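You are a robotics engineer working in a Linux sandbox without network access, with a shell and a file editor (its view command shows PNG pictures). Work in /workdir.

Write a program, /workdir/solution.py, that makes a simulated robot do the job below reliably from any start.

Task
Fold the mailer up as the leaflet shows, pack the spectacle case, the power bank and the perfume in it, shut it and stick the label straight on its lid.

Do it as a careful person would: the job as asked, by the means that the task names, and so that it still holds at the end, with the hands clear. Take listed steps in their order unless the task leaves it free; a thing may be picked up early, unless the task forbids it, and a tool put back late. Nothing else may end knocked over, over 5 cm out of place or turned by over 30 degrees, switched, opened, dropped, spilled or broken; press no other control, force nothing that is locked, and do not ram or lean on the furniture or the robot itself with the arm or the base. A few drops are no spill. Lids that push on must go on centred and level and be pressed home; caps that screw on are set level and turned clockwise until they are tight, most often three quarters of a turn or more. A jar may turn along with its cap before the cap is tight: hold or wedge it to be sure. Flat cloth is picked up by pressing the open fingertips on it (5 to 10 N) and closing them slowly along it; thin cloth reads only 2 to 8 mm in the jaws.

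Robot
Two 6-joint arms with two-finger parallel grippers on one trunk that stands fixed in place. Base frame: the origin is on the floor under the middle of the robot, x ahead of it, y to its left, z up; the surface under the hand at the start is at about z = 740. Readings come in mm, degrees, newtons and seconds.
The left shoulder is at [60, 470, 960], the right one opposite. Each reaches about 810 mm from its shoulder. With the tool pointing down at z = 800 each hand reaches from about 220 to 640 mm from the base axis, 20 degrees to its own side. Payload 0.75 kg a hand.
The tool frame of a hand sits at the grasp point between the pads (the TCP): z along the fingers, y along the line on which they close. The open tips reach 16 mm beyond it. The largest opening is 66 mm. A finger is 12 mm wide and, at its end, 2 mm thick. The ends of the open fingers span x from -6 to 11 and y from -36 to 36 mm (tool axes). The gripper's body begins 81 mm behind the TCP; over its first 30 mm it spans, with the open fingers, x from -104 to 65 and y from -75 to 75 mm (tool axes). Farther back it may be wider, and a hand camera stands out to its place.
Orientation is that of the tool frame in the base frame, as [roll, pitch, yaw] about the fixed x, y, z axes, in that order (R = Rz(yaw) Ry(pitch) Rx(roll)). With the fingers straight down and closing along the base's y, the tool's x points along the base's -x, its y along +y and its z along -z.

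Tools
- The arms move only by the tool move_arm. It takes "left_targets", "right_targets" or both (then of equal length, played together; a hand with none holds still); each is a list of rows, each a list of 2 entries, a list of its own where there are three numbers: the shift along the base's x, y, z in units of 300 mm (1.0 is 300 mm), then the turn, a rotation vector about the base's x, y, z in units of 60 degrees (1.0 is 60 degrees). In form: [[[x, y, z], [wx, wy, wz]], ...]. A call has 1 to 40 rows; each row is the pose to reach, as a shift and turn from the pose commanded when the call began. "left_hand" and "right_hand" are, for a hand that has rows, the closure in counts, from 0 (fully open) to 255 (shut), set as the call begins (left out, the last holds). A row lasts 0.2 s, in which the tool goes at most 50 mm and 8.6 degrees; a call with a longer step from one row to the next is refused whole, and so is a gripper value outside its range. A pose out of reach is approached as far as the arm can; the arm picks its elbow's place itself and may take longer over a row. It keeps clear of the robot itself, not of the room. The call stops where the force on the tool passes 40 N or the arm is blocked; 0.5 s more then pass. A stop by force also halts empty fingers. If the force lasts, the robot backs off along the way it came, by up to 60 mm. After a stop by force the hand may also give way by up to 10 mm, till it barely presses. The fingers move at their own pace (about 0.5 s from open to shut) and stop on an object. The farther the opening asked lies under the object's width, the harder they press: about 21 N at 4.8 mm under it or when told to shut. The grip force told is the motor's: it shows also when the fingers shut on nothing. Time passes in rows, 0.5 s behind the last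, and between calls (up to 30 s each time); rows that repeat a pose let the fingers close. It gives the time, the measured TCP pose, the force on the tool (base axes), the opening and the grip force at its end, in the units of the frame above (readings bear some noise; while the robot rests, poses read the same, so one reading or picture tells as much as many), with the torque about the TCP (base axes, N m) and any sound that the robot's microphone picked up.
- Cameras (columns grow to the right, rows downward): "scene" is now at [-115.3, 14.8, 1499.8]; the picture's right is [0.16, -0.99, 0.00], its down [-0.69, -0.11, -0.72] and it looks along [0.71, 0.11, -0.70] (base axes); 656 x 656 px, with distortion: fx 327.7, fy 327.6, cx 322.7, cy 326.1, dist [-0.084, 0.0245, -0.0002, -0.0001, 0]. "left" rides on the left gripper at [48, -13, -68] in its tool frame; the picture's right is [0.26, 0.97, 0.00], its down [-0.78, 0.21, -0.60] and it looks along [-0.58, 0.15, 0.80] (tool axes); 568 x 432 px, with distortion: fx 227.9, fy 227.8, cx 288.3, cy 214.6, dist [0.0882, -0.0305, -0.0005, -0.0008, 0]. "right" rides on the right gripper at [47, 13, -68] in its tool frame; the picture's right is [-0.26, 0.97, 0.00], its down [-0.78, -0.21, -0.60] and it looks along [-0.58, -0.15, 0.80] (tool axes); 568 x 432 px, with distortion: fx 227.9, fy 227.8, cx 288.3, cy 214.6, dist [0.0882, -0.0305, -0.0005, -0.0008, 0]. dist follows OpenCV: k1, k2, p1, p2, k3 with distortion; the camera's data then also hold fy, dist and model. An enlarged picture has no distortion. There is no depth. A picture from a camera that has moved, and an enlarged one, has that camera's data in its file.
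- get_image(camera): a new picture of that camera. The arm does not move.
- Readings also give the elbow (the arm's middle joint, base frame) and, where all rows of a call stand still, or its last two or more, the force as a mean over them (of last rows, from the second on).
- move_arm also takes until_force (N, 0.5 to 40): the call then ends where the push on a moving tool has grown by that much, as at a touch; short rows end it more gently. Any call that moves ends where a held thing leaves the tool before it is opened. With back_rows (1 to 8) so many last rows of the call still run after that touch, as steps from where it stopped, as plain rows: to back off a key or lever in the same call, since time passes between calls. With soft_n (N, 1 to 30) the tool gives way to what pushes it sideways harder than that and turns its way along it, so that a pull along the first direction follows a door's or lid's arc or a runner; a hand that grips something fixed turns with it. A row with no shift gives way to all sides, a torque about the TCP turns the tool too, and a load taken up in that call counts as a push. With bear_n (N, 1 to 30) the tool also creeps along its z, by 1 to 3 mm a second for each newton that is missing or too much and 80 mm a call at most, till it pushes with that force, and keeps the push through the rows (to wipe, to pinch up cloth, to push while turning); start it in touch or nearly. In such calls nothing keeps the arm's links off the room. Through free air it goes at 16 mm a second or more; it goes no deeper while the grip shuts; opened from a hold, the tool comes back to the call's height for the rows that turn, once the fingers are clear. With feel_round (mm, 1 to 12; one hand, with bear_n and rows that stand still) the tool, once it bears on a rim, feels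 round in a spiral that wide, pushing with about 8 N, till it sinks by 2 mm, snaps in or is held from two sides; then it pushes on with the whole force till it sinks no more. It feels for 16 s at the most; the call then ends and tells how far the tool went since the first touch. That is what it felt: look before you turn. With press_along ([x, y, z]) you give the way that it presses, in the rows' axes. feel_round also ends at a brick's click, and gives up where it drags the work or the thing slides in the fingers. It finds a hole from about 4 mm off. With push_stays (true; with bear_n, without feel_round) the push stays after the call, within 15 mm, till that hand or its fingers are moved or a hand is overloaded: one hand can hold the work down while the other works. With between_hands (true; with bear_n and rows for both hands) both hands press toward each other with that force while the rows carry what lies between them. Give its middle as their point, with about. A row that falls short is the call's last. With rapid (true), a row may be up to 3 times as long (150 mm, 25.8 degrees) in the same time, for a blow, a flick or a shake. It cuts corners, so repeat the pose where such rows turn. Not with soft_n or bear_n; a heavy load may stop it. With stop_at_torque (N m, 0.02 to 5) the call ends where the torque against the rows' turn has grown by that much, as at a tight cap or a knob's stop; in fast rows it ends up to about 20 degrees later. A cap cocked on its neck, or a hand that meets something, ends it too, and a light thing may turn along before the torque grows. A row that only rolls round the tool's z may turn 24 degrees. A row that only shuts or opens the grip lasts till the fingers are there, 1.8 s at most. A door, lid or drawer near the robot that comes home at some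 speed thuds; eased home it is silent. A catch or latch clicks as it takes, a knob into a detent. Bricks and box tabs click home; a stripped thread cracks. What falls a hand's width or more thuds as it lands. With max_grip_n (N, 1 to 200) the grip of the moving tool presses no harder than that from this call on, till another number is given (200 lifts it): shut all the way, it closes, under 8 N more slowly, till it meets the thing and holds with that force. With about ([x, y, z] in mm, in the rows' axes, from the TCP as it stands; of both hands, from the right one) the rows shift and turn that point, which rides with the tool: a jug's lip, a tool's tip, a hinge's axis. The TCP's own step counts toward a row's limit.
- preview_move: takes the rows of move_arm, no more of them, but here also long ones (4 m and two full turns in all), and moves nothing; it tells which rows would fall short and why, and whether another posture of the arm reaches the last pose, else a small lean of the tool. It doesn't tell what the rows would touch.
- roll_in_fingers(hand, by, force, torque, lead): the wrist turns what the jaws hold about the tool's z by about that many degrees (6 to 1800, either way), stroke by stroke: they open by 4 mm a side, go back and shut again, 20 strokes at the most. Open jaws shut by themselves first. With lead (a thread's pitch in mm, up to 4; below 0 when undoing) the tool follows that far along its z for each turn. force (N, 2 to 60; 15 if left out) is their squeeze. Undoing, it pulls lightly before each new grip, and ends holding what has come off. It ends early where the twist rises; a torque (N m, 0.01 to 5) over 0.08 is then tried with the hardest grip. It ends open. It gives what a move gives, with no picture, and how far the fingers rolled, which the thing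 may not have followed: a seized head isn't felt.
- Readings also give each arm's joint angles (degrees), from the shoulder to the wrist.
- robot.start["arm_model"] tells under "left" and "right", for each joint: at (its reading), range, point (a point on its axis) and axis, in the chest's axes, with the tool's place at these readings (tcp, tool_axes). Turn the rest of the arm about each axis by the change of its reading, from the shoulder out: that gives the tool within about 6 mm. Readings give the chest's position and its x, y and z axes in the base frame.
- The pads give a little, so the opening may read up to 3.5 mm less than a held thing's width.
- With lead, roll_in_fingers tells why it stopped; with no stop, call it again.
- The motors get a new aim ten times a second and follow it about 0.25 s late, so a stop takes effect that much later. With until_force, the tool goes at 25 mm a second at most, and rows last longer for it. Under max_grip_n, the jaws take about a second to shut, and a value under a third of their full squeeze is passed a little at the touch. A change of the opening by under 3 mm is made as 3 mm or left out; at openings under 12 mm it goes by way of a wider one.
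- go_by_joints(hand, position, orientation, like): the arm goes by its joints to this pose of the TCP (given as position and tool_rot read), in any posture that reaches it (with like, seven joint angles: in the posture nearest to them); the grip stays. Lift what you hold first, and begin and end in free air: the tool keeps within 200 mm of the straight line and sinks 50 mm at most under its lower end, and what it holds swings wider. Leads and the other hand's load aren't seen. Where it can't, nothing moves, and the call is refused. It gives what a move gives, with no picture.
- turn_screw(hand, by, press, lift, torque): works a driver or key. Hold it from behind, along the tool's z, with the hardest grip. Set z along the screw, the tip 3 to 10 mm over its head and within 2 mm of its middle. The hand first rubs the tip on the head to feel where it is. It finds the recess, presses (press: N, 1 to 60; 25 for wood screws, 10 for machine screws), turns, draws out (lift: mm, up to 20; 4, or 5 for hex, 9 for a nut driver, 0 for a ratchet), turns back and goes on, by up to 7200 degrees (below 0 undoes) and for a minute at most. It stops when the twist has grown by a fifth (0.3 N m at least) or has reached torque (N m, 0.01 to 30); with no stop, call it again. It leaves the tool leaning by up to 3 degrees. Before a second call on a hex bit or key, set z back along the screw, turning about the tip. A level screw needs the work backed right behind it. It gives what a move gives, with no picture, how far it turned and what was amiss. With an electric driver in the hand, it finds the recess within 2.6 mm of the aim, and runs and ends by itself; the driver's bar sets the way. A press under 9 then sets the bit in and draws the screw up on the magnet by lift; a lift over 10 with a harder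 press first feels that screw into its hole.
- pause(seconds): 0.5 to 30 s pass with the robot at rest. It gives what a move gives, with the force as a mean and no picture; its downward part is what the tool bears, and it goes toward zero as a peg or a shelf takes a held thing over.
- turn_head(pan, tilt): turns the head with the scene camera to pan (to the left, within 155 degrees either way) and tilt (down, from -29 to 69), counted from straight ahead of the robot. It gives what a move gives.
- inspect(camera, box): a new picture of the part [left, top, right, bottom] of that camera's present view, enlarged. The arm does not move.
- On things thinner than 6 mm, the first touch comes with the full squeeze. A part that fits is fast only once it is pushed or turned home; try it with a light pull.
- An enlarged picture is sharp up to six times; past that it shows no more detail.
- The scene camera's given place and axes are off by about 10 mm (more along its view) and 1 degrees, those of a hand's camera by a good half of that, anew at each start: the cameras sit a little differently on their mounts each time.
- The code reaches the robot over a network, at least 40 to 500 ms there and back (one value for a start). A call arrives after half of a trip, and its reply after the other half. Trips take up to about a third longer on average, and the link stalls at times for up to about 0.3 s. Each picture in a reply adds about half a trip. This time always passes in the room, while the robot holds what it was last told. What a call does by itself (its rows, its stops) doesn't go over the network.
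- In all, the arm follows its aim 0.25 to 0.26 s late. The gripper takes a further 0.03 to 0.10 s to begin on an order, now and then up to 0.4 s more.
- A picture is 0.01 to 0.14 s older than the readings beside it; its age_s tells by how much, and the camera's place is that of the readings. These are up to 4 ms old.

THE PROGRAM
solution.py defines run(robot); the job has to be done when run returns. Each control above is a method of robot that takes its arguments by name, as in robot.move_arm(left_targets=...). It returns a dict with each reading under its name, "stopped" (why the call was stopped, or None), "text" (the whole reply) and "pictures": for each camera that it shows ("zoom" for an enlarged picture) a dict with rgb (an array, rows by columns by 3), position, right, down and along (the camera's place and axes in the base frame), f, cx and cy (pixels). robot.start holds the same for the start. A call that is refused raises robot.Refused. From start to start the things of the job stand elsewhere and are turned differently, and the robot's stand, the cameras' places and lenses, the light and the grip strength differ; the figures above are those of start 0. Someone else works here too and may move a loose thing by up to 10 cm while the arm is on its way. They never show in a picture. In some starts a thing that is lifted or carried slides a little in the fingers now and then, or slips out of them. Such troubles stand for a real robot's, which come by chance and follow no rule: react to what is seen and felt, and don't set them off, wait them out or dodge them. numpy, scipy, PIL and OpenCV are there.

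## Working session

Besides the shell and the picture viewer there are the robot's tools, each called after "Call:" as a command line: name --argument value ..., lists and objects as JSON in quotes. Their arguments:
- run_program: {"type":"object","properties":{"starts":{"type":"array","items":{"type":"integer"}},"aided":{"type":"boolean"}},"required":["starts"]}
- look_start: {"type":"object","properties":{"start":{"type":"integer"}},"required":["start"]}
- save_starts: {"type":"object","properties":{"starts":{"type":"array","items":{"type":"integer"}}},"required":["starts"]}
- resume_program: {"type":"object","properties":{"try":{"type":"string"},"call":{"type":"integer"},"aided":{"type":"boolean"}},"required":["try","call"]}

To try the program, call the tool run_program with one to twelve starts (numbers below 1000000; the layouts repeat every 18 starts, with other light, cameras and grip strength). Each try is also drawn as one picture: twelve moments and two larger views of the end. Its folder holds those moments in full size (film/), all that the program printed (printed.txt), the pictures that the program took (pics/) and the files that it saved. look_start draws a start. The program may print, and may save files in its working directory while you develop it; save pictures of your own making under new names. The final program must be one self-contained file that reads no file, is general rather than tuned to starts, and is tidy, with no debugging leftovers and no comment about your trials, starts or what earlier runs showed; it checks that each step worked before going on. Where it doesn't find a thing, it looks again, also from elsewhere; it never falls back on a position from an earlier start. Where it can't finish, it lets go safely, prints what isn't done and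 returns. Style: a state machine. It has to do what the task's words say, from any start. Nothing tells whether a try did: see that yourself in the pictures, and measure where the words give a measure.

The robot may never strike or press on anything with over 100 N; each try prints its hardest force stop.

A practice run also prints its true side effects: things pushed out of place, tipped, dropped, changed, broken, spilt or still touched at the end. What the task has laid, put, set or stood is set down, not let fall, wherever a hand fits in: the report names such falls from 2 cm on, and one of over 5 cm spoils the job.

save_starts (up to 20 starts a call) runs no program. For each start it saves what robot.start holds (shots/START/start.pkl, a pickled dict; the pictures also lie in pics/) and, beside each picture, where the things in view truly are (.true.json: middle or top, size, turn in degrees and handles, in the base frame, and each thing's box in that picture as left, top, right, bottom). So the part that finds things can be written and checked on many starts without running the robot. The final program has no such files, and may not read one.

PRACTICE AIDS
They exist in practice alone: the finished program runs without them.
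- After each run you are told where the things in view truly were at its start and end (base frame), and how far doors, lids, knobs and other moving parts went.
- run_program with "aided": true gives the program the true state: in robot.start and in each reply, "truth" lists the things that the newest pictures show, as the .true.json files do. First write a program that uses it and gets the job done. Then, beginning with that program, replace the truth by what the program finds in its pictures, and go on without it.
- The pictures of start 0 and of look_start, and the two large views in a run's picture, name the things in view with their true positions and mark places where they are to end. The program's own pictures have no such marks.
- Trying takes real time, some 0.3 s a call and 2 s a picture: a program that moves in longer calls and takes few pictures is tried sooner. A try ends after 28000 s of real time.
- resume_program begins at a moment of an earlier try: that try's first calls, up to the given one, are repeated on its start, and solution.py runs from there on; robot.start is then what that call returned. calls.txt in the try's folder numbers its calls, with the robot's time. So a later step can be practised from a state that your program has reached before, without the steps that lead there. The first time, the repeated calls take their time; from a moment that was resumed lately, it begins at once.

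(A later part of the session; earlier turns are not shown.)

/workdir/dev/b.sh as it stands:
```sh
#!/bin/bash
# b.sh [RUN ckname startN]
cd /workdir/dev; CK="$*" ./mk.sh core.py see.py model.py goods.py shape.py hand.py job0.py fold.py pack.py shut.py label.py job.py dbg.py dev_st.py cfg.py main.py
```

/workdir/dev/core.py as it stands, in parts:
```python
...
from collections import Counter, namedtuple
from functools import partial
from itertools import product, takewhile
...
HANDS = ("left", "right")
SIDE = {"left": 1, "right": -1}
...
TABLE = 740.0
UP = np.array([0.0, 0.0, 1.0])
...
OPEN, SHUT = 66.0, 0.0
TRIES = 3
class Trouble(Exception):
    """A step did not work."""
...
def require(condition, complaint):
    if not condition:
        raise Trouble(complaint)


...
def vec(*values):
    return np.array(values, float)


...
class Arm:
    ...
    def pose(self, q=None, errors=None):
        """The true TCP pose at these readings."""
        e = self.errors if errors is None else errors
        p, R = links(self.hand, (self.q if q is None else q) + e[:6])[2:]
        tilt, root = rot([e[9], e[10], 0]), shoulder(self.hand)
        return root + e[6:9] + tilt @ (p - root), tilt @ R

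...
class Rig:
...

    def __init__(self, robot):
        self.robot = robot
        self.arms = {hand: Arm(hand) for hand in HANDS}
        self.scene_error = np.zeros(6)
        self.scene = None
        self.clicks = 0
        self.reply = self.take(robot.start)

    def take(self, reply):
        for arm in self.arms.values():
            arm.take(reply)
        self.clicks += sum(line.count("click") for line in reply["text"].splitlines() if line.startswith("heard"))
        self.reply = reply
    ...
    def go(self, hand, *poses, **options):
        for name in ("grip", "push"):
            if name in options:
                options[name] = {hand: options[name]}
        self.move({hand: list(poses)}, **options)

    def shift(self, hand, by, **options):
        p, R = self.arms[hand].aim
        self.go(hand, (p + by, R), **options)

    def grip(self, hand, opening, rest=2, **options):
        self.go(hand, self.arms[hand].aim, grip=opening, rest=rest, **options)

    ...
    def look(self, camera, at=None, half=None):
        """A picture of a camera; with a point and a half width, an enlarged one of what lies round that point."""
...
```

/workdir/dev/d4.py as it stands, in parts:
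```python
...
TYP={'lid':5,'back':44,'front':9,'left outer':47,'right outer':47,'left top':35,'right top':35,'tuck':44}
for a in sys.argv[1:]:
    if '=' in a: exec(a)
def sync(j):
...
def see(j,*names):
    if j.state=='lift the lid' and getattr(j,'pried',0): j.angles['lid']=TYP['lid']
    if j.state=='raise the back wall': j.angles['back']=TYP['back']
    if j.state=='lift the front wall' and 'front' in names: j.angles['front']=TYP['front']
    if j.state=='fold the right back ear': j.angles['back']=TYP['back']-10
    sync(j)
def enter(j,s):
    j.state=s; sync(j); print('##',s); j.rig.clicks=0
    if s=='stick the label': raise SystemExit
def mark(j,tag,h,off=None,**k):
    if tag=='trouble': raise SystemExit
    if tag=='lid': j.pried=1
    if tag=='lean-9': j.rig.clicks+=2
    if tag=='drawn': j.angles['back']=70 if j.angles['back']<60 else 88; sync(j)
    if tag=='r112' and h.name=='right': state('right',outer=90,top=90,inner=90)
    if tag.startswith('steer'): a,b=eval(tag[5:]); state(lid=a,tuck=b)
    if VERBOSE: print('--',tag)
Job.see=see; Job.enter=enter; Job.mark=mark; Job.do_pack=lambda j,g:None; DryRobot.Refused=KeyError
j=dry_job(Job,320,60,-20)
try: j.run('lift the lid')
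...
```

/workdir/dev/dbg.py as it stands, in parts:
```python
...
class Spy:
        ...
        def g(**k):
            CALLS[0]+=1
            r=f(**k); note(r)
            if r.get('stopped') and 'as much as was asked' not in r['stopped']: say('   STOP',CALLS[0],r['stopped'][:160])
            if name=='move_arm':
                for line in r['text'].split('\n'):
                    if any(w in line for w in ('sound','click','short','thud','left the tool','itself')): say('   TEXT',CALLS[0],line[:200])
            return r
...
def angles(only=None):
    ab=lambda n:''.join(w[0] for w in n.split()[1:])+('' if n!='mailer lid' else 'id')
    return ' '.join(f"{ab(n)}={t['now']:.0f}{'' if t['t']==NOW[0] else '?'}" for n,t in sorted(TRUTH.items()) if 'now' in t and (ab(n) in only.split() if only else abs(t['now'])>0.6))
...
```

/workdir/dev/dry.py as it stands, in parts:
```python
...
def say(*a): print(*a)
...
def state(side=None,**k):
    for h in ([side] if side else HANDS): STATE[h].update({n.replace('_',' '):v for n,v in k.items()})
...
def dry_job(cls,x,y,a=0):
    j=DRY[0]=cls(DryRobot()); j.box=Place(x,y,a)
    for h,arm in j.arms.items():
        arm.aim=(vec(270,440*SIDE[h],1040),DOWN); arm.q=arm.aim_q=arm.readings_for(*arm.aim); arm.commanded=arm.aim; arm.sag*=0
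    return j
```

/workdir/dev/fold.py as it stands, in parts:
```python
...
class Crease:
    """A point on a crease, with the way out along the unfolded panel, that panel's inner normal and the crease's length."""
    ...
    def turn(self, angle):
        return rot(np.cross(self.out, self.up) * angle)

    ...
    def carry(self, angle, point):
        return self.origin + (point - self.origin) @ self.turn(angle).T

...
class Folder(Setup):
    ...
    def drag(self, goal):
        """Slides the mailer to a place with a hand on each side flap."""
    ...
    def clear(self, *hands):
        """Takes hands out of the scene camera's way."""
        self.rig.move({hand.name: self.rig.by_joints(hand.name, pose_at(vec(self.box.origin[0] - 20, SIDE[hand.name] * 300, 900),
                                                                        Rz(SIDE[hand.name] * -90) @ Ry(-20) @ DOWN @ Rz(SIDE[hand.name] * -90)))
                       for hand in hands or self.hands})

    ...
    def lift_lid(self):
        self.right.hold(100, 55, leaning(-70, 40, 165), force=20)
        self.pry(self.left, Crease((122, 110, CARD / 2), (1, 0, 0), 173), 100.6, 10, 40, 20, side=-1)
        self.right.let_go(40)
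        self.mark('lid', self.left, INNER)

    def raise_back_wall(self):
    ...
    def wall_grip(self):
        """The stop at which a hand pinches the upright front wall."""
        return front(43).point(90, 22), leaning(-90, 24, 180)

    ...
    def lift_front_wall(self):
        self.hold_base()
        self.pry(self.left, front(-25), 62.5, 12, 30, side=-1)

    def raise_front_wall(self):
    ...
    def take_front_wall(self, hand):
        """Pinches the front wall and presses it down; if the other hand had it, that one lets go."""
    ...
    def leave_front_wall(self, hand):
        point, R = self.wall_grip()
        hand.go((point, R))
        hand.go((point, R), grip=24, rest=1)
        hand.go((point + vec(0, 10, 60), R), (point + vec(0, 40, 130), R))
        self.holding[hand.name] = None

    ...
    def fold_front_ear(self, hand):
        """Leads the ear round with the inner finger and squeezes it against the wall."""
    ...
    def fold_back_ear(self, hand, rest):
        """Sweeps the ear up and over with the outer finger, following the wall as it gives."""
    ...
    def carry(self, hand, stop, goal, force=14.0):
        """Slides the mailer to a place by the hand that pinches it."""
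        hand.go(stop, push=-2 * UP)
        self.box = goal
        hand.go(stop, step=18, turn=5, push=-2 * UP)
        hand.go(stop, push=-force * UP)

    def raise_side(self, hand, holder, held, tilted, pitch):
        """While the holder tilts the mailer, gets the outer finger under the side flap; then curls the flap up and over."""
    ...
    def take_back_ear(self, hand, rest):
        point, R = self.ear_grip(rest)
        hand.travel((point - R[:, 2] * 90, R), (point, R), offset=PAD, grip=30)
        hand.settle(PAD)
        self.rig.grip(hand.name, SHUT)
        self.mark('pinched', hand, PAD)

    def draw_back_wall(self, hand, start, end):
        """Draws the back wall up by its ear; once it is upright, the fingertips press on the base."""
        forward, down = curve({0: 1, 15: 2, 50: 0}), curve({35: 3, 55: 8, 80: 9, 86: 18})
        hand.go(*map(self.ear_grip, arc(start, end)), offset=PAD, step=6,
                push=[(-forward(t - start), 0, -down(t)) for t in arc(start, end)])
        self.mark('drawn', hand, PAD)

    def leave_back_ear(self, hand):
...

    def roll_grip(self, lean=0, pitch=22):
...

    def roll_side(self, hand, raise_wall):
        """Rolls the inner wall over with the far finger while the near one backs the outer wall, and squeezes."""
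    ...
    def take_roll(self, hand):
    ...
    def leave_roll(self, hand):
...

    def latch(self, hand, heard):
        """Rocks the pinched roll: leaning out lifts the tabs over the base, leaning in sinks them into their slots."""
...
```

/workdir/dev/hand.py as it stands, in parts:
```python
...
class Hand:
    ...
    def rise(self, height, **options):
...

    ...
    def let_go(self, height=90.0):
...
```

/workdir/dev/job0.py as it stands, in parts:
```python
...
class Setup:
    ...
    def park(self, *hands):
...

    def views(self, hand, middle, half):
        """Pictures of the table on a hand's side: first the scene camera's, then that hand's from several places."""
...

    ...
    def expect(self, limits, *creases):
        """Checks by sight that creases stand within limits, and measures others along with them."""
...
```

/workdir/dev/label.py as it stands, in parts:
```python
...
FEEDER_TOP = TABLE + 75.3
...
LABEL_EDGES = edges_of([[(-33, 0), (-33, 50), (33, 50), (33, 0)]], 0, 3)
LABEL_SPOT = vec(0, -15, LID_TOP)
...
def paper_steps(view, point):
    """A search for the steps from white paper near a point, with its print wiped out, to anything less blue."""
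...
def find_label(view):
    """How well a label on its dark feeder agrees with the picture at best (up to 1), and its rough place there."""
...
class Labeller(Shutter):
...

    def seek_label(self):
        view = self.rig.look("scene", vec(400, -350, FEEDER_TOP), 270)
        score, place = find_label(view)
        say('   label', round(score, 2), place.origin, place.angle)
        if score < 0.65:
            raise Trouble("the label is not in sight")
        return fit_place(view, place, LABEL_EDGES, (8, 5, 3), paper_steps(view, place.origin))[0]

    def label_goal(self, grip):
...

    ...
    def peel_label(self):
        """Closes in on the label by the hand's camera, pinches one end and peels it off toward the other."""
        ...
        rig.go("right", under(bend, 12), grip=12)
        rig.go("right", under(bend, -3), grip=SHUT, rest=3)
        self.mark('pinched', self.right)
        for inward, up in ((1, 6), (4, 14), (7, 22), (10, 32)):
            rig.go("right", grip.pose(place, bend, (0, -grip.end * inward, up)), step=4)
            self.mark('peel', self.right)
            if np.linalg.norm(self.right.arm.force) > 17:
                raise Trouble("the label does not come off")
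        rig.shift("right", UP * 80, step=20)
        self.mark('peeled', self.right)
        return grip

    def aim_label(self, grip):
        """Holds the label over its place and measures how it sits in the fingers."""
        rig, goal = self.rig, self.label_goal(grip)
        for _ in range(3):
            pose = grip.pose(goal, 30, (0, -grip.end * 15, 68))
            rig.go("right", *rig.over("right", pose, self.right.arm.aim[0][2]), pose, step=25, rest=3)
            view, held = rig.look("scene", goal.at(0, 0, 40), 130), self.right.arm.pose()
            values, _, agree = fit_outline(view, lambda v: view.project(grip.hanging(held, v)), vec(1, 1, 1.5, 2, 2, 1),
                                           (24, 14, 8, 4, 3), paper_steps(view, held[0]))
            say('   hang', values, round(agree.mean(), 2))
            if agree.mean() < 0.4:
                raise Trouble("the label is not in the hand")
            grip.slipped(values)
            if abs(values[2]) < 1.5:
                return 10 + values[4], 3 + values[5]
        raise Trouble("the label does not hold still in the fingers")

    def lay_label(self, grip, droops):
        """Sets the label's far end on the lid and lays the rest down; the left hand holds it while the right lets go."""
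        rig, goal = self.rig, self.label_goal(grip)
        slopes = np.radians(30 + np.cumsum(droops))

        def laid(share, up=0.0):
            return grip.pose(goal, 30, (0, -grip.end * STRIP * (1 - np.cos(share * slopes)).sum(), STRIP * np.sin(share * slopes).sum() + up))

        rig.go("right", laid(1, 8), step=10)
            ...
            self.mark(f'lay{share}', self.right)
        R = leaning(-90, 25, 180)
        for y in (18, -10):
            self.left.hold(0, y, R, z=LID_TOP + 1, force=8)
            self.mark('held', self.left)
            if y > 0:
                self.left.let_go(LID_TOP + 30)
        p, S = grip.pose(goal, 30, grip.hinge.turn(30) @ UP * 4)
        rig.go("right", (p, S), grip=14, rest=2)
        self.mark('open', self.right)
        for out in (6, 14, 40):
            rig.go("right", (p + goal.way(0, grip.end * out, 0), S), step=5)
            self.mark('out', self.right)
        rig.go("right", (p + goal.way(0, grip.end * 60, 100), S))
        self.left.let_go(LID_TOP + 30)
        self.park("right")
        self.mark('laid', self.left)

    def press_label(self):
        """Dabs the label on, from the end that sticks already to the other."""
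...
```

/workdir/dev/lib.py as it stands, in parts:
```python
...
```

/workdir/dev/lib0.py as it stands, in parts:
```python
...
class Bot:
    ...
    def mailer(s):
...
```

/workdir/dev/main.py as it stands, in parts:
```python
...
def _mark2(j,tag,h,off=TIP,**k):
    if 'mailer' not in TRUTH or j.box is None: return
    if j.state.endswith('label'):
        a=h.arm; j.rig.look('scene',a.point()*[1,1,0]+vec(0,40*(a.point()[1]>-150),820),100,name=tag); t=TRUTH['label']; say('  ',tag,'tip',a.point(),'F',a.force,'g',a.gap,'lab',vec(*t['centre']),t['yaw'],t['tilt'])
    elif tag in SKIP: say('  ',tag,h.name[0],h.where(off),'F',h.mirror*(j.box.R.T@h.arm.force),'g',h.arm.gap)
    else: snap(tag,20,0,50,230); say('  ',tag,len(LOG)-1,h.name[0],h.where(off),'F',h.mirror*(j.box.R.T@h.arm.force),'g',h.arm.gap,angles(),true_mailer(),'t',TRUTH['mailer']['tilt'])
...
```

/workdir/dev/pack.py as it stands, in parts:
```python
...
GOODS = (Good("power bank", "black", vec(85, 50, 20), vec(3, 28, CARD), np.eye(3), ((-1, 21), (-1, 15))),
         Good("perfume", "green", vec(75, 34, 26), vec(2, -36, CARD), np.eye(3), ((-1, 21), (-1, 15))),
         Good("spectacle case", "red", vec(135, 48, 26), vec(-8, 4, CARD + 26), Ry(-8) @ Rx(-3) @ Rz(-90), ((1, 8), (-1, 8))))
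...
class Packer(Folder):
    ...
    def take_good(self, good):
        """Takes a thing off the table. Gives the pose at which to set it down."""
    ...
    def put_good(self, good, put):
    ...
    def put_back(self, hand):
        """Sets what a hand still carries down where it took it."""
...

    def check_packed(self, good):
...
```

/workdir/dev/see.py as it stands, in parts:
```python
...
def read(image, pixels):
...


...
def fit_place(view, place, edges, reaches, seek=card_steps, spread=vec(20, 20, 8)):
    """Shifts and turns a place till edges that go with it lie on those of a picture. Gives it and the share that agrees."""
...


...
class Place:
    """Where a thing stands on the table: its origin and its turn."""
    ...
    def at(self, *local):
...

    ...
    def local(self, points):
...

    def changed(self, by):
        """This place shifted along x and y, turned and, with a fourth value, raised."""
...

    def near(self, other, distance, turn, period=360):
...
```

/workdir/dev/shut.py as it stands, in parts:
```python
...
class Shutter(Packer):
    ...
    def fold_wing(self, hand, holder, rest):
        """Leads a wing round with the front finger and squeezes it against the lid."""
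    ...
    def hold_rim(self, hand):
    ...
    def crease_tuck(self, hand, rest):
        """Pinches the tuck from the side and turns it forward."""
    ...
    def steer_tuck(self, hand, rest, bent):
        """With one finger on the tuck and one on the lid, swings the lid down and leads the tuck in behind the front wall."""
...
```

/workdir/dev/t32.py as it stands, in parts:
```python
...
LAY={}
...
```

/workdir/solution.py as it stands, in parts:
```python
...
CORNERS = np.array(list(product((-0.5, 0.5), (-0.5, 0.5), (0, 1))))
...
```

View /workdir/pics/v.png

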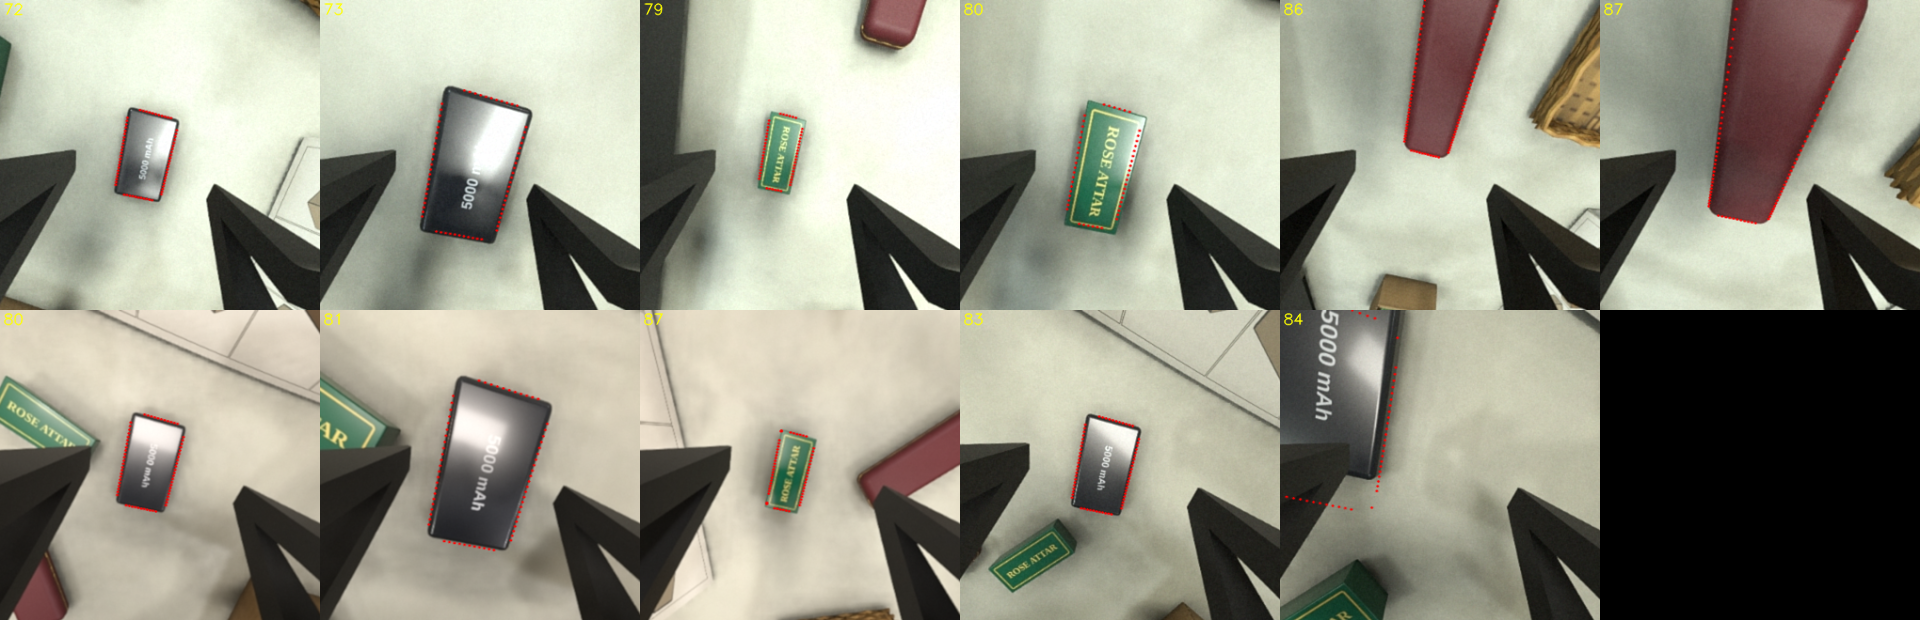

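```bash
cd /workdir/dev && cat > job.py <<'EOF'


# ---------------------------------------------------------------- the state machine

# Where the mailer is to stand for each stage (x, y, turn), and the zones round it (x from, x to, y from, y to, in its
# axes) that its flaps and the hands then need.
FLAPS, WALLS = (-56, 56, -228, 228), (-62, 130, -110, 110)
STANDS = {"back wall": ((315, 0, 20), (FLAPS, (59, 295, -140, 140))),
          "front wall": ((414, 10, -2), (FLAPS, (-110, 80, -240, 0))),
          "left side": ((390, -5, -16), (FLAPS, (-30, 60, 0, 275))),
          "right flap": ((390, 125, 16), (WALLS, (-20, 70, -344, 0))),
          "right roll": ((390, 75, 16), (WALLS, (-90, 20, -285, 0))),
          "packing": ((380, 20, 0), (WALLS,))}

# What a state does, the creases to look at after trouble, and the state in which to go on then, if another.
State = namedtuple("State", "action creases fallback", defaults=[None])


class Job(Labeller):
    """Each state does one step and checks it. After trouble the hands withdraw and the step is tried anew."""

    def __init__(self, robot):
        super().__init__(robot)
        self.stands = {}

    def do_plan(self):
        """Chooses places for the mailer that keep clear of the goods and the label's feeder."""
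        edge = np.array([(a, b, 0) for t in np.linspace(-0.5, 0.5, 15) for s in (-0.5, 0.5) for a, b in ((t, s), (s, t))])
        things = np.vstack([place.at(edge * size) for place, size in map(self.seek_good, GOODS)]
                           + [self.seek_label().at(edge * [120, 118, 0] + [51, 0, 0])])
        self.park(*HANDS)

        def clearance(place, zones):
            x, y, _ = place.local(things).T
            return min(np.max([x0 - x, x - x1, y0 - y, y - y1], 0).min() for x0, x1, y0, y1 in zones)

        for stage, (usual, zones) in STANDS.items():
            places = [Place(*usual).changed((0, y, 0)) for y in sorted(range(-40, 61, 5), key=abs)]
            self.stands[stage] = max(places, key=lambda place: min(15, clearance(place, zones)))
            say('   stand', stage, self.stands[stage].origin, clearance(self.stands[stage], zones))

    def bring_blank(self, stage, *creases):
        """Drags the blank till it lies near its place."""
        for _ in range(3):
            if self.box.near(self.stands[stage], 14, 4):
                return
            self.drag(self.stands[stage])
            self.see(*creases)
        require(self.box.near(self.stands[stage], 30, 8), "the mailer does not slide")

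    def bring_box(self, hand, grip, stage, force, *creases):
        """Slides the mailer to its place by the hand that pinches it."""
        self.carry(hand, grip, self.stands[stage], force)
        self.see(*creases)
        require(self.box.near(self.stands[stage], 25, 7), "the mailer does not slide")

    def do_lid_edge(self):
        for _ in range(5):
            self.bring_blank("back wall", "lid")
            if self.angles["lid"] + self.angles["back"] >= 2.5:
                return
            self.lift_lid()
            self.see("lid")
        require(self.angles["lid"] >= 2.5, "the lid has fallen back flat")

    def do_back_wall(self):
        self.raise_back_wall()
        self.clear()
        self.expect({"back": (36, 70)})

    def do_front_edge(self):
        self.bring_blank("front wall", "back")
        for _ in range(4):
            if self.angles["front"] >= 6:
                return
            self.lift_front_wall()
            self.see("front", "back")
        require(self.angles["front"] >= 6, "the front wall has fallen back flat")

    def do_front_wall(self):
        self.raise_front_wall()
        self.clear()
        self.angles.update({f"{side} front ear": -41.0 for side in HANDS})
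        self.expect({"front": (82, 102)}, "back")

    def do_front_ear(self, side):
        hand, holder = self.pair(side)
        self.take_front_wall(holder)
        self.fold_front_ear(hand)
        self.expect({f"{side} front ear": (72, 108)}, "back")

    def do_back_ear(self, side):
        hand, holder = self.pair(side)
        self.take_front_wall(holder)
        self.fold_back_ear(hand, self.angles["back"])
        self.expect({f"{side} back ear": (68, 108)}, "back")

    def do_left_flap(self):
        holder, hinge, (point, R) = self.right, Crease((59, 45, 0), (-1, 0, 0), 0), self.wall_grip()
        self.take_front_wall(holder)
        self.bring_box(holder, (point, R), "left side", 14, "back")
        self.raise_side(self.left, holder, (point, R), (hinge.carry(16, point), hinge.turn(16) @ R), 8)
        self.leave_front_wall(holder)
        self.expect({"left outer": (30, 70), "left top": (15, 70)}, "back")

    def do_left_roll(self):
        holder, rest, heard = self.right, self.angles["back"], self.rig.clicks
        self.take_back_ear(holder, rest)
        self.draw_back_wall(holder, rest, 68)
        self.roll_side(self.left, lambda: self.draw_back_wall(holder, 68, 86))
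        self.latch(self.left, heard)
        self.leave_back_ear(holder)
        self.rolled("left")

    def do_right_flap(self):
        holder, hinge, (point, R) = self.left, Crease((0, 99.4, 0), (0, -1, 0), 0), self.roll_grip()
        self.take_roll(holder)
        self.bring_box(holder, (point, R), "right flap", 10, "back", "lid")
        self.raise_side(self.right, holder, (point, R), (hinge.carry(7, vec(*point)), self.roll_grip(10)[1]), 19)
        self.expect({"right outer": (30, 70), "right top": (15, 70)})

    def do_right_roll(self):
        heard = self.rig.clicks
        self.take_roll(self.left)
        self.bring_box(self.left, self.roll_grip(), "right roll", 14, "right outer", "right top")
        self.roll_side(self.right, lambda: None)
        self.latch(self.right, heard)
        self.leave_roll(self.right)
        self.rolled("right")

    def rolled(self, side):
        self.angles.update({"front": 90.0, "back": 90.0, f"{side} front ear": 90.0, f"{side} back ear": 90.0,
                            f"{side} outer": 90.0, f"{side} top": 85.0, f"{side} inner": 95.0})

    def do_place(self):
        self.take_roll(self.left)
        self.carry(self.left, self.roll_grip(), self.stands["packing"], 4)
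        self.leave_roll(self.left)
        self.clear()
        self.expect({"left outer": (80, 100), "right outer": (80, 100)}, "lid")
        self.park(*HANDS)

    def do_pack(self, good):
        self.put_good(good, self.take_good(good))
        self.park("left")
        self.check_packed(good)

    def do_wing(self, side):
        hand, holder = self.pair(side)
        self.fold_wing(hand, holder, self.angles["lid"])
        self.clear()
        self.expect({f"{side} wing": (78, 108)}, "lid")

    def do_tuck(self):
        self.hold_rim(self.right)
        self.crease_tuck(self.left, self.angles["lid"])
        self.expect({"tuck": (28, 62)}, "lid")

    def do_shut(self):
        self.hold_rim(self.right)
        self.steer_tuck(self.left, self.angles["lid"], self.angles["tuck"])
        self.right.let_go(130)
        self.holding["right"] = None
        self.clear()
        self.angles["tuck"] = 90.0
        self.expect({"lid": (86, 96)})

    def do_peel(self):
        self.park(*HANDS)
        self.peel_label()

    def do_lay(self):
        self.lay_label(self.aim_label())

    def do_press(self):
        self.press_label()
        self.park(*HANDS)
        self.check_label()

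    def pair(self, side):
        """The hand on a side and the other one."""
        return self.hands[::SIDE[side]]

    def withdraw(self, keep=()):
        """Lets go of everything, but for what the hands to keep are carrying, and takes both hands off the mailer."""
        for hand in self.hands:
            (p, R), name = hand.arm.pose(), hand.name
            hand.arm.trim = np.zeros(3)
            self.rig.go(name, (p, R))
            if name in self.taken:
                hand.rise(150, step=12)
                if name not in keep:
                    self.put_back(name)
            elif p[2] < TABLE + 150:
                self.rig.grip(name, min(OPEN, hand.arm.gap + 20), max_grip_n=200)
                self.rig.go(name, (p - R[:, 2] * 30 + UP * 20, R), step=12)
                hand.rise(150, step=20)
            self.holding[name] = None
        if self.box:
            self.clear(*[hand for hand in self.hands if hand.name not in self.taken])

    def recover(self, state):
        if self.arms["left"].gap < 10:
            self.taken.pop("left", None)
        self.withdraw(keep=["right"])
        if state.creases is not None:
            self.see(*state.creases)

    def states(self):
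        """The states by name, in their order."""
        ears = (("front", self.do_front_ear), ("back", self.do_back_ear))
        return {
            "find the mailer": State(self.survey, None),
            "calibrate": State(self.calibrate, None, "find the mailer"),
            "find the other things": State(self.do_plan, None),
            "lift the lid": State(self.do_lid_edge, ["lid"]),
            "raise the back wall": State(self.do_back_wall, ["back", "lid"], "lift the lid"),
            "lift the front wall": State(self.do_front_edge, ["front", "back"]),
            "raise the front wall": State(self.do_front_wall, ["front", "back"], "lift the front wall"),
            **{f"fold the {side} {end} ear": State(partial(action, side), ["front", "back", f"{side} {end} ear"])
               for side in HANDS[::-1] for end, action in ears},
            "raise the left flap": State(self.do_left_flap, ["back", "left outer", "left top"]),
            "roll the left wall": State(self.do_left_roll, ["back", "left outer", "left top"]),
            "raise the right flap": State(self.do_right_flap, ["right outer", "right top"]),
            "roll the right wall": State(self.do_right_roll, ["right outer", "right top"]),
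            "place the mailer": State(self.do_place, ["lid"]),
            **{f"pack the {good.name}": State(partial(self.do_pack, good), ["lid"]) for good in GOODS},
            **{f"fold the {side} wing": State(partial(self.do_wing, side), ["lid", f"{side} wing"]) for side in HANDS},
            "fold the tuck": State(self.do_tuck, ["lid", "tuck"]),
            "shut the lid": State(self.do_shut, ["lid", "tuck"]),
            "peel the label": State(self.do_peel, []),
            "lay the label": State(self.do_lay, None),
            "press the label on": State(self.do_press, None),
        }

    def run(self, step="find the mailer"):
        states, troubles, recovering = self.states(), Counter(), False
        order = [*states, "done"]
        while step != "done":
            try:
                if recovering:
                    self.recover(states[step])
                    step, recovering = states[step].fallback or step, False
                else:
                    self.enter(step)
                    states[step].action()
                    step = order[order.index(step) + 1]
            except (Trouble, self.robot.Refused) as trouble:
                say(f"TROUBLE {step}: {trouble}")
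                self.mark('trouble', self.left)
                troubles[step] += 1
                recovering = True
                if troubles[step] >= TRIES:
                    with suppress(Trouble, self.robot.Refused):
                        self.withdraw()
                    print(f"Stopped, as {trouble}. Not done: " + ", ".join(order[order.index(step):-1]) + ".")
                    return
        print("The mailer is folded, packed, shut and labelled.")
EOF
python3 - <<'EOF'
def sub(f,a,b,n=1):
    s=open(f).read(); assert s.count(a)>=1,(f,a); open(f,'w').write(s.replace(a,b) if n==0 else s.replace(a,b,n))
sub('core.py','from functools','from contextlib import suppress\nfrom functools')
sub('label.py','''    def seek_label(self):
        view = self.rig.look("scene", vec(400, -350, FEEDER_TOP), 270)
        score, place = find_label(view)
        say('   label', round(score, 2), place.origin, place.angle)
        if score < 0.65:
            raise Trouble("the label is not in sight")
        return fit_place(view, place, LABEL_EDGES, (8, 5, 3), paper_steps(view, place.origin))[0]
''','''    def __init__(self, robot):
        super().__init__(robot)
        self.pinch = None

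    def seek_label(self):
        for view in self.views("right", vec(400, -350, FEEDER_TOP), 270):
            score, place = find_label(view)
            say('   label', view.hand, round(score, 2), place and place.origin, place and place.angle)
            if score > 0.65:
                return fit_place(view, place, LABEL_EDGES, (8, 5, 3), paper_steps(view, place.origin))[0]
        raise Trouble("the label is not in sight")
''')
sub('label.py','''        rig.shift("right", UP * 80, step=20)
        self.mark('peeled', self.right)
        return grip
''','''        self.pinch, self.taken["right"] = grip, grip.pose(place, bend)
        rig.shift("right", UP * 80, step=20)
        self.mark('peeled', self.right)
''')
sub('label.py','''    def aim_label(self, grip):''','''    def aim_label(self):''')
sub('label.py','''        rig, goal = self.rig, self.label_goal(grip)
        for _ in range(3):''','''        rig, grip, goal = self.rig, self.pinch, self.label_goal(self.pinch)
        for _ in range(3):''')
sub('label.py','''    def lay_label(self, grip, droops):''','''    def lay_label(self, droops):''')
sub('label.py','''        rig, goal = self.rig, self.label_goal(grip)
        slopes''','''        rig, grip, goal = self.rig, self.pinch, self.label_goal(self.pinch)
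        slopes''')
sub('label.py','''        rig.go("right", (p, S), grip=14, rest=2)
''','''        rig.go("right", (p, S), grip=14, rest=2)
        del self.taken["right"]
''')
s=open('label.py').read()
s+='''
    def check_label(self):
        """Checks by sight that the label lies straight on the lid and that the lid has stayed shut."""
        self.covers["label"] = LABEL_SPOT + CORNERS * [90, 125, 0]
        view, goal = self.see("lid"), self.label_goal(self.pinch)
        place, share = fit_place(view, goal, LABEL_EDGES, (24, 12, 6, 3), paper_steps(view, goal.origin))
        say('   label at', self.box.local(place.origin), place.angle - goal.angle, round(share, 2))
        require(self.angles["lid"] > 85, "the lid has come open")
        require(share > 0.5 and place.near(goal, 20, 5), "the label does not lie straight on the lid")
'''
open('label.py','w').write(s)
sub('d4.py',"if s=='stick the label': raise SystemExit","if s=='peel the label': raise SystemExit")
sub('d4.py',"j=dry_job(Job,320,60,-20)","j=dry_job(Job,320,60,-20); j.stands={k:Place(*u).changed((0,DY,0)) for k,(u,z) in STANDS.items()}")
sub('d4.py',"for a in sys.argv[1:]:","DY=0\nfor a in sys.argv[1:]:")
sub('dev_st.py',"if j.state.endswith('label'):","if 'label' in j.state:")
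EOF
cat > t34.py <<'EOF'
exec(open('t32.py').read().split("if __name__")[0])
for s,T in LAY.items():
    j=object.__new__(Job); j.stands={}; j.park=lambda *a:None
    j.seek_good=lambda g:(Place(*T[g.name]['centre'][:2],T[g.name]['yaw']),g.size)
    j.seek_label=lambda:Place(*T['label']['centre'][:2],T['label']['yaw']+90)
    out=[]; say=lambda *a:out.append(f"{a[2][1]-STANDS[a[1]][0][1]:4.0f}/{a[3]:<4.0f}")
    j.do_plan(); print(f'{s:2d}',*out)
EOF
python3 t34.py; python3 d4.py | grep -v "^##" | cut -c1-170 | head -70
```

```text
 0   15/17     30/15     20/15      0/18     20/15      0/125 
 1    0/38     25/18      0/43      0/16      0/27      0/135 
 2    0/31      5/19      0/11     -5/16      0/28      0/130 
 3    0/74      0/66      0/57      0/80      0/85      0/161 
 4    0/38     10/16      0/22    -10/15      0/35      0/135 
 5    0/25     10/20      5/13      0/37      0/19      0/149 
 6    0/70      0/43      0/57      0/28      0/51      0/102 
 7    0/17      0/20    -15/17      0/16      0/29      0/121 
 8    0/35      0/17    -20/18    -35/17      0/31      0/122 
 9    0/34     -5/16    -25/17    -40/19      0/29      0/117 
10    0/49      0/42      0/28      0/39      0/51      0/178 
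11    0/23      0/31      0/57      0/37      0/76      0/133 
12    0/20    -10/18      0/19     -5/18      0/31      0/117 
13    0/33      0/22    -20/18    -30/19      0/32      0/125 
14    0/59      0/26     -5/18      0/26      0/74      0/135 
15    0/43      0/21    -20/18    -25/18      0/41      0/127 
16    0/29      0/18      0/90      0/45      0/56      0/138 
17    0/41     10/6     -20/15     -5/-4      0/22      0/109 
drag:1159 r n=14 [  40. -140.    5.] [ 43.  38.  94.  12.  38. -46.] feeder=-6
   pry 0.5/7.0 0.5/0.0 0.5/0.0 0.5/0.0 2.5/0.0 5.5/-0.0 10.5/0.0 14.5/-0.0 18.5/-0.0 22.5/0.0 26.5/0.0 30.5/0.0 34.5/-0.0 38.5/0.0 42.5/0.0
   level 0.39999999999997726 [229. 102.   3.]
drag:1159 r n=16 [  40. -140.    5.] [ 39.  41.  89.   6.  39. -23.] feeder=2
hold:962 r n=18 [ 40. -50.  11.] [38. 49. 76. 39. 43. 53.] r.wing/block=0
   pry 0.5/7.0 0.5/0.0 0.5/0.0 0.5/0.0 2.5/0.0 5.5/0.0 10.5/-0.0 14.5/-0.0 18.5/0.0 22.5/0.0 26.5/0.0 30.5/-0.0
   level 0.39999999999997726 [-128.   22.    3.]
fold_front_ear:1312 r n=14 [-69. -67.  30.] [ 50.  34. 101.  30.  30. -63.] feeder=2
fold_back_ear:1330 r n=21 [  77. -130.   27.] [35. 39. 92. 21. 27. 18.] feeder=-11
raise_side:1353 l n=7 [-10. 212.  23.] [ 20.  38.  98.  46.  51. -28.] items=-6
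raise_side:1362 l n=24 [-13.  30.  85.] [44. 34. 91. 44. 40. -5.] other=18
raise_side:1362 r n=24 [-59. -43.  23.] [ 56.  34. 101.  19.  22. 146.] other=18
roll_side:1407 l n=3 [-10.  77.  54.] [ 45.  31. 105.  40.  18. -11.] l.inner/finger=-7
roll_side:1407 l n=2 [-10.  79.  40.] [ 49.  33. 101.  -1.  21.  32.] l.inner/rail=-10
latch:1432 l n=3 [-8. 94. 25.] [ 50.  35. 100. -13.  23.  43.] l.inner/rail=-17 l.wing/block=5
latch:1432 l n=3 [-8. 94. 25.] [ 56.  40.  89. -31.  44.  63.] other=18 l.lid/block=5 l.inner/rail=-12
latch:1435 l n=4 [-8. 95. 25.] [ 53.  37.  95. -25.  33.  56.] l.inner/rail=-14
carry:1342 l n=2 [-8. 95. 25.] [ 53.  37.  95. -25.  33.  56.] l.lid/block=0 l.wing/block=1
carry:1344 l n=8 [-8. 94. 25.] [ 52.  24. 120. -39.  33. 100.] l.lid/block=-8 l.tuck/block=-5 l.inner/finger=-6 l.wing/block=-2 r.lid/block=-10 r.tuck/block=-8
carry:1345 l n=3 [-8. 94. 25.] [ 52.  24. 120. -39.  33. 100.] l.lid/block=0 l.wing/block=1
raise_side:1352 l n=4 [-8. 98. 25.] [ 49.  21. 128. -52.  19. 111.] l.lid/block=1 l.inner/finger=-6 l.wing/block=-1
raise_side:1353 r n=26 [ -10. -212.   23.] [ 33.  46.  82.  44.  50. -11.] feeder=-0
raise_side:1357 l n=3 [-8. 94. 25.] [ 52.  24. 120. -39.  33. 100.] l.lid/block=0 l.wing/block=-0
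raise_side:1362 r n=24 [-16. -30.  84.] [55. 46. 71. 30. 31. 12.] other=19 r.tuck/block=-5
raise_side:1362 l n=24 [-8. 94. 25.] [ 52.  24. 120. -39.  33. 100.] other=17 l.lid/block=0 l.wing/block=1
raise_side:1364 r n=10 [ -13. -137.  169.] [43. 32. 76. 34. 53.  8.] r.tuck/block=-1
raise_side:1364 l n=10 [-8. 94. 25.] [ 52.  24. 120. -39.  33. 100.] l.lid/block=0 l.wing/block=1
roll_side:1397 r n=6 [  -3. -198.   73.] [ 31.  30. 105.  67.  32. -47.] feeder=2
roll_side:1407 r n=2 [-10. -79.  40.] [55. 41. 85. -6. 29. 40.] r.lid/block=1 r.tuck/block=3 r.wing/block=1
roll_side:1407 r n=2 [-10. -85.  29.] [ 58.  44.  79. -18.  39.  53.] r.lid/block=2 r.wing/block=1
latch:1432 r n=4 [ -8. -94.  25.] [ 60.  50.  69. -27.  55.  61.] other=15 r.lid/block=0 r.wing/block=1
leave_roll:1424 r n=3 [ -8. -94.  25.] [ 58.  46.  77. -22.  42.  56.] r.lid/block=0 r.wing/block=1
fold_wing:1602 l n=4 [ 61.  61. 118.] [  27.   37.  102.   94.   56. -134.] l.wing/rail=-1
fold_wing:1602 r n=4 [ 61. -61. 118.] [  31.   39.   97.   95.   52. -131.] r.wing/rail=-1
steer_tuck:1653 r n=11 [ -5. -95.  66.] [ 41.  30. 104.  53.  33.  89.] r.lid/cam=1 r.wing/cam=1
rows 1684 calls 258Traceback (most recent call last):
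  File "<stdin>", line 57, in <module>
  File "<stdin>", line 2, in sub
AssertionError: ('dev_st.py', "if j.state.endswith('label'):")
```

```bash
cd /workdir/dev && sed -i "s/if j.state.endswith('label'):/if 'label' in j.state:/" main.py && sed -i 's/(-62, 130, -110, 110)/(-62, 70, -105, 105)/' job.py && python3 t34.py | awk 'NR==1||NR==9||NR==10||NR==14||NR==18'; for d in -40 -25 30 60; do echo "DY $d"; python3 d4.py DY=$d | grep "ROOM\|Q5\|FLIP\|STRETCH\|TROUBLE\|platform\|far=\|rows" | cut -c1-150; done
```

```text
 0   15/17     30/15     20/15      0/18     20/15      0/130 
 8    0/35      0/17    -20/18      0/18      0/63      0/127 
 9    0/34     -5/16    -25/17      0/36      0/60      0/122 
13    0/33      0/22    -20/18      0/19      0/56      0/130 
17    0/41     10/6     -20/15     15/15      0/22      0/114 
DY -40
pry:1201 l n=1 [185.  99.  41.] [ 37.  48.  66.  12.  69. 163.]  ROOM=12
TROUBLE shut the lid: the left hand does not reach
rows 1560 calls 238
DY -25
sweep:1223 l n=2 [205.  93.  22.] [ 24.  58.  60.  41.  77. 142.]  ROOM=12
rows 1696 calls 259
DY 30
rows 1682 calls 259
DY 60
fold_back_ear:1333 r n=18 [ 68. -28.  39.] [51. 60. 44. -0. 53. 50.]  ROOM=10
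roll_side:1407 r n=1 [-10. -91.  22.] [ 62.  59.  51. -21.  58.  56.] r.lid/block=3 r.wing/block=3 ROOM=11
latch:1432 r n=3 [ -8. -94.  25.] [ 63.  63.  42. -24.  68.  57.] other=15 r.lid/block=0 r.wing/block=1 ROOM=7
hold:963 r n=2 [-12. -20.  55.] [  66.   58.   45.  -21.   69. -107.]  ROOM=12
rows 1690 calls 259
```

```bash
cd /workdir/dev && cat > cfg.py <<'EOF'
STOP_AT=None; TRIES=2
SKIP={'led','lid','pressed','lean8','lean0','lean-9','lean11','lean-12','behind','held','turned','above','under','r97','r76','r80','gripped','down'}
EOF
./b.sh
```

```text
(no output)
```

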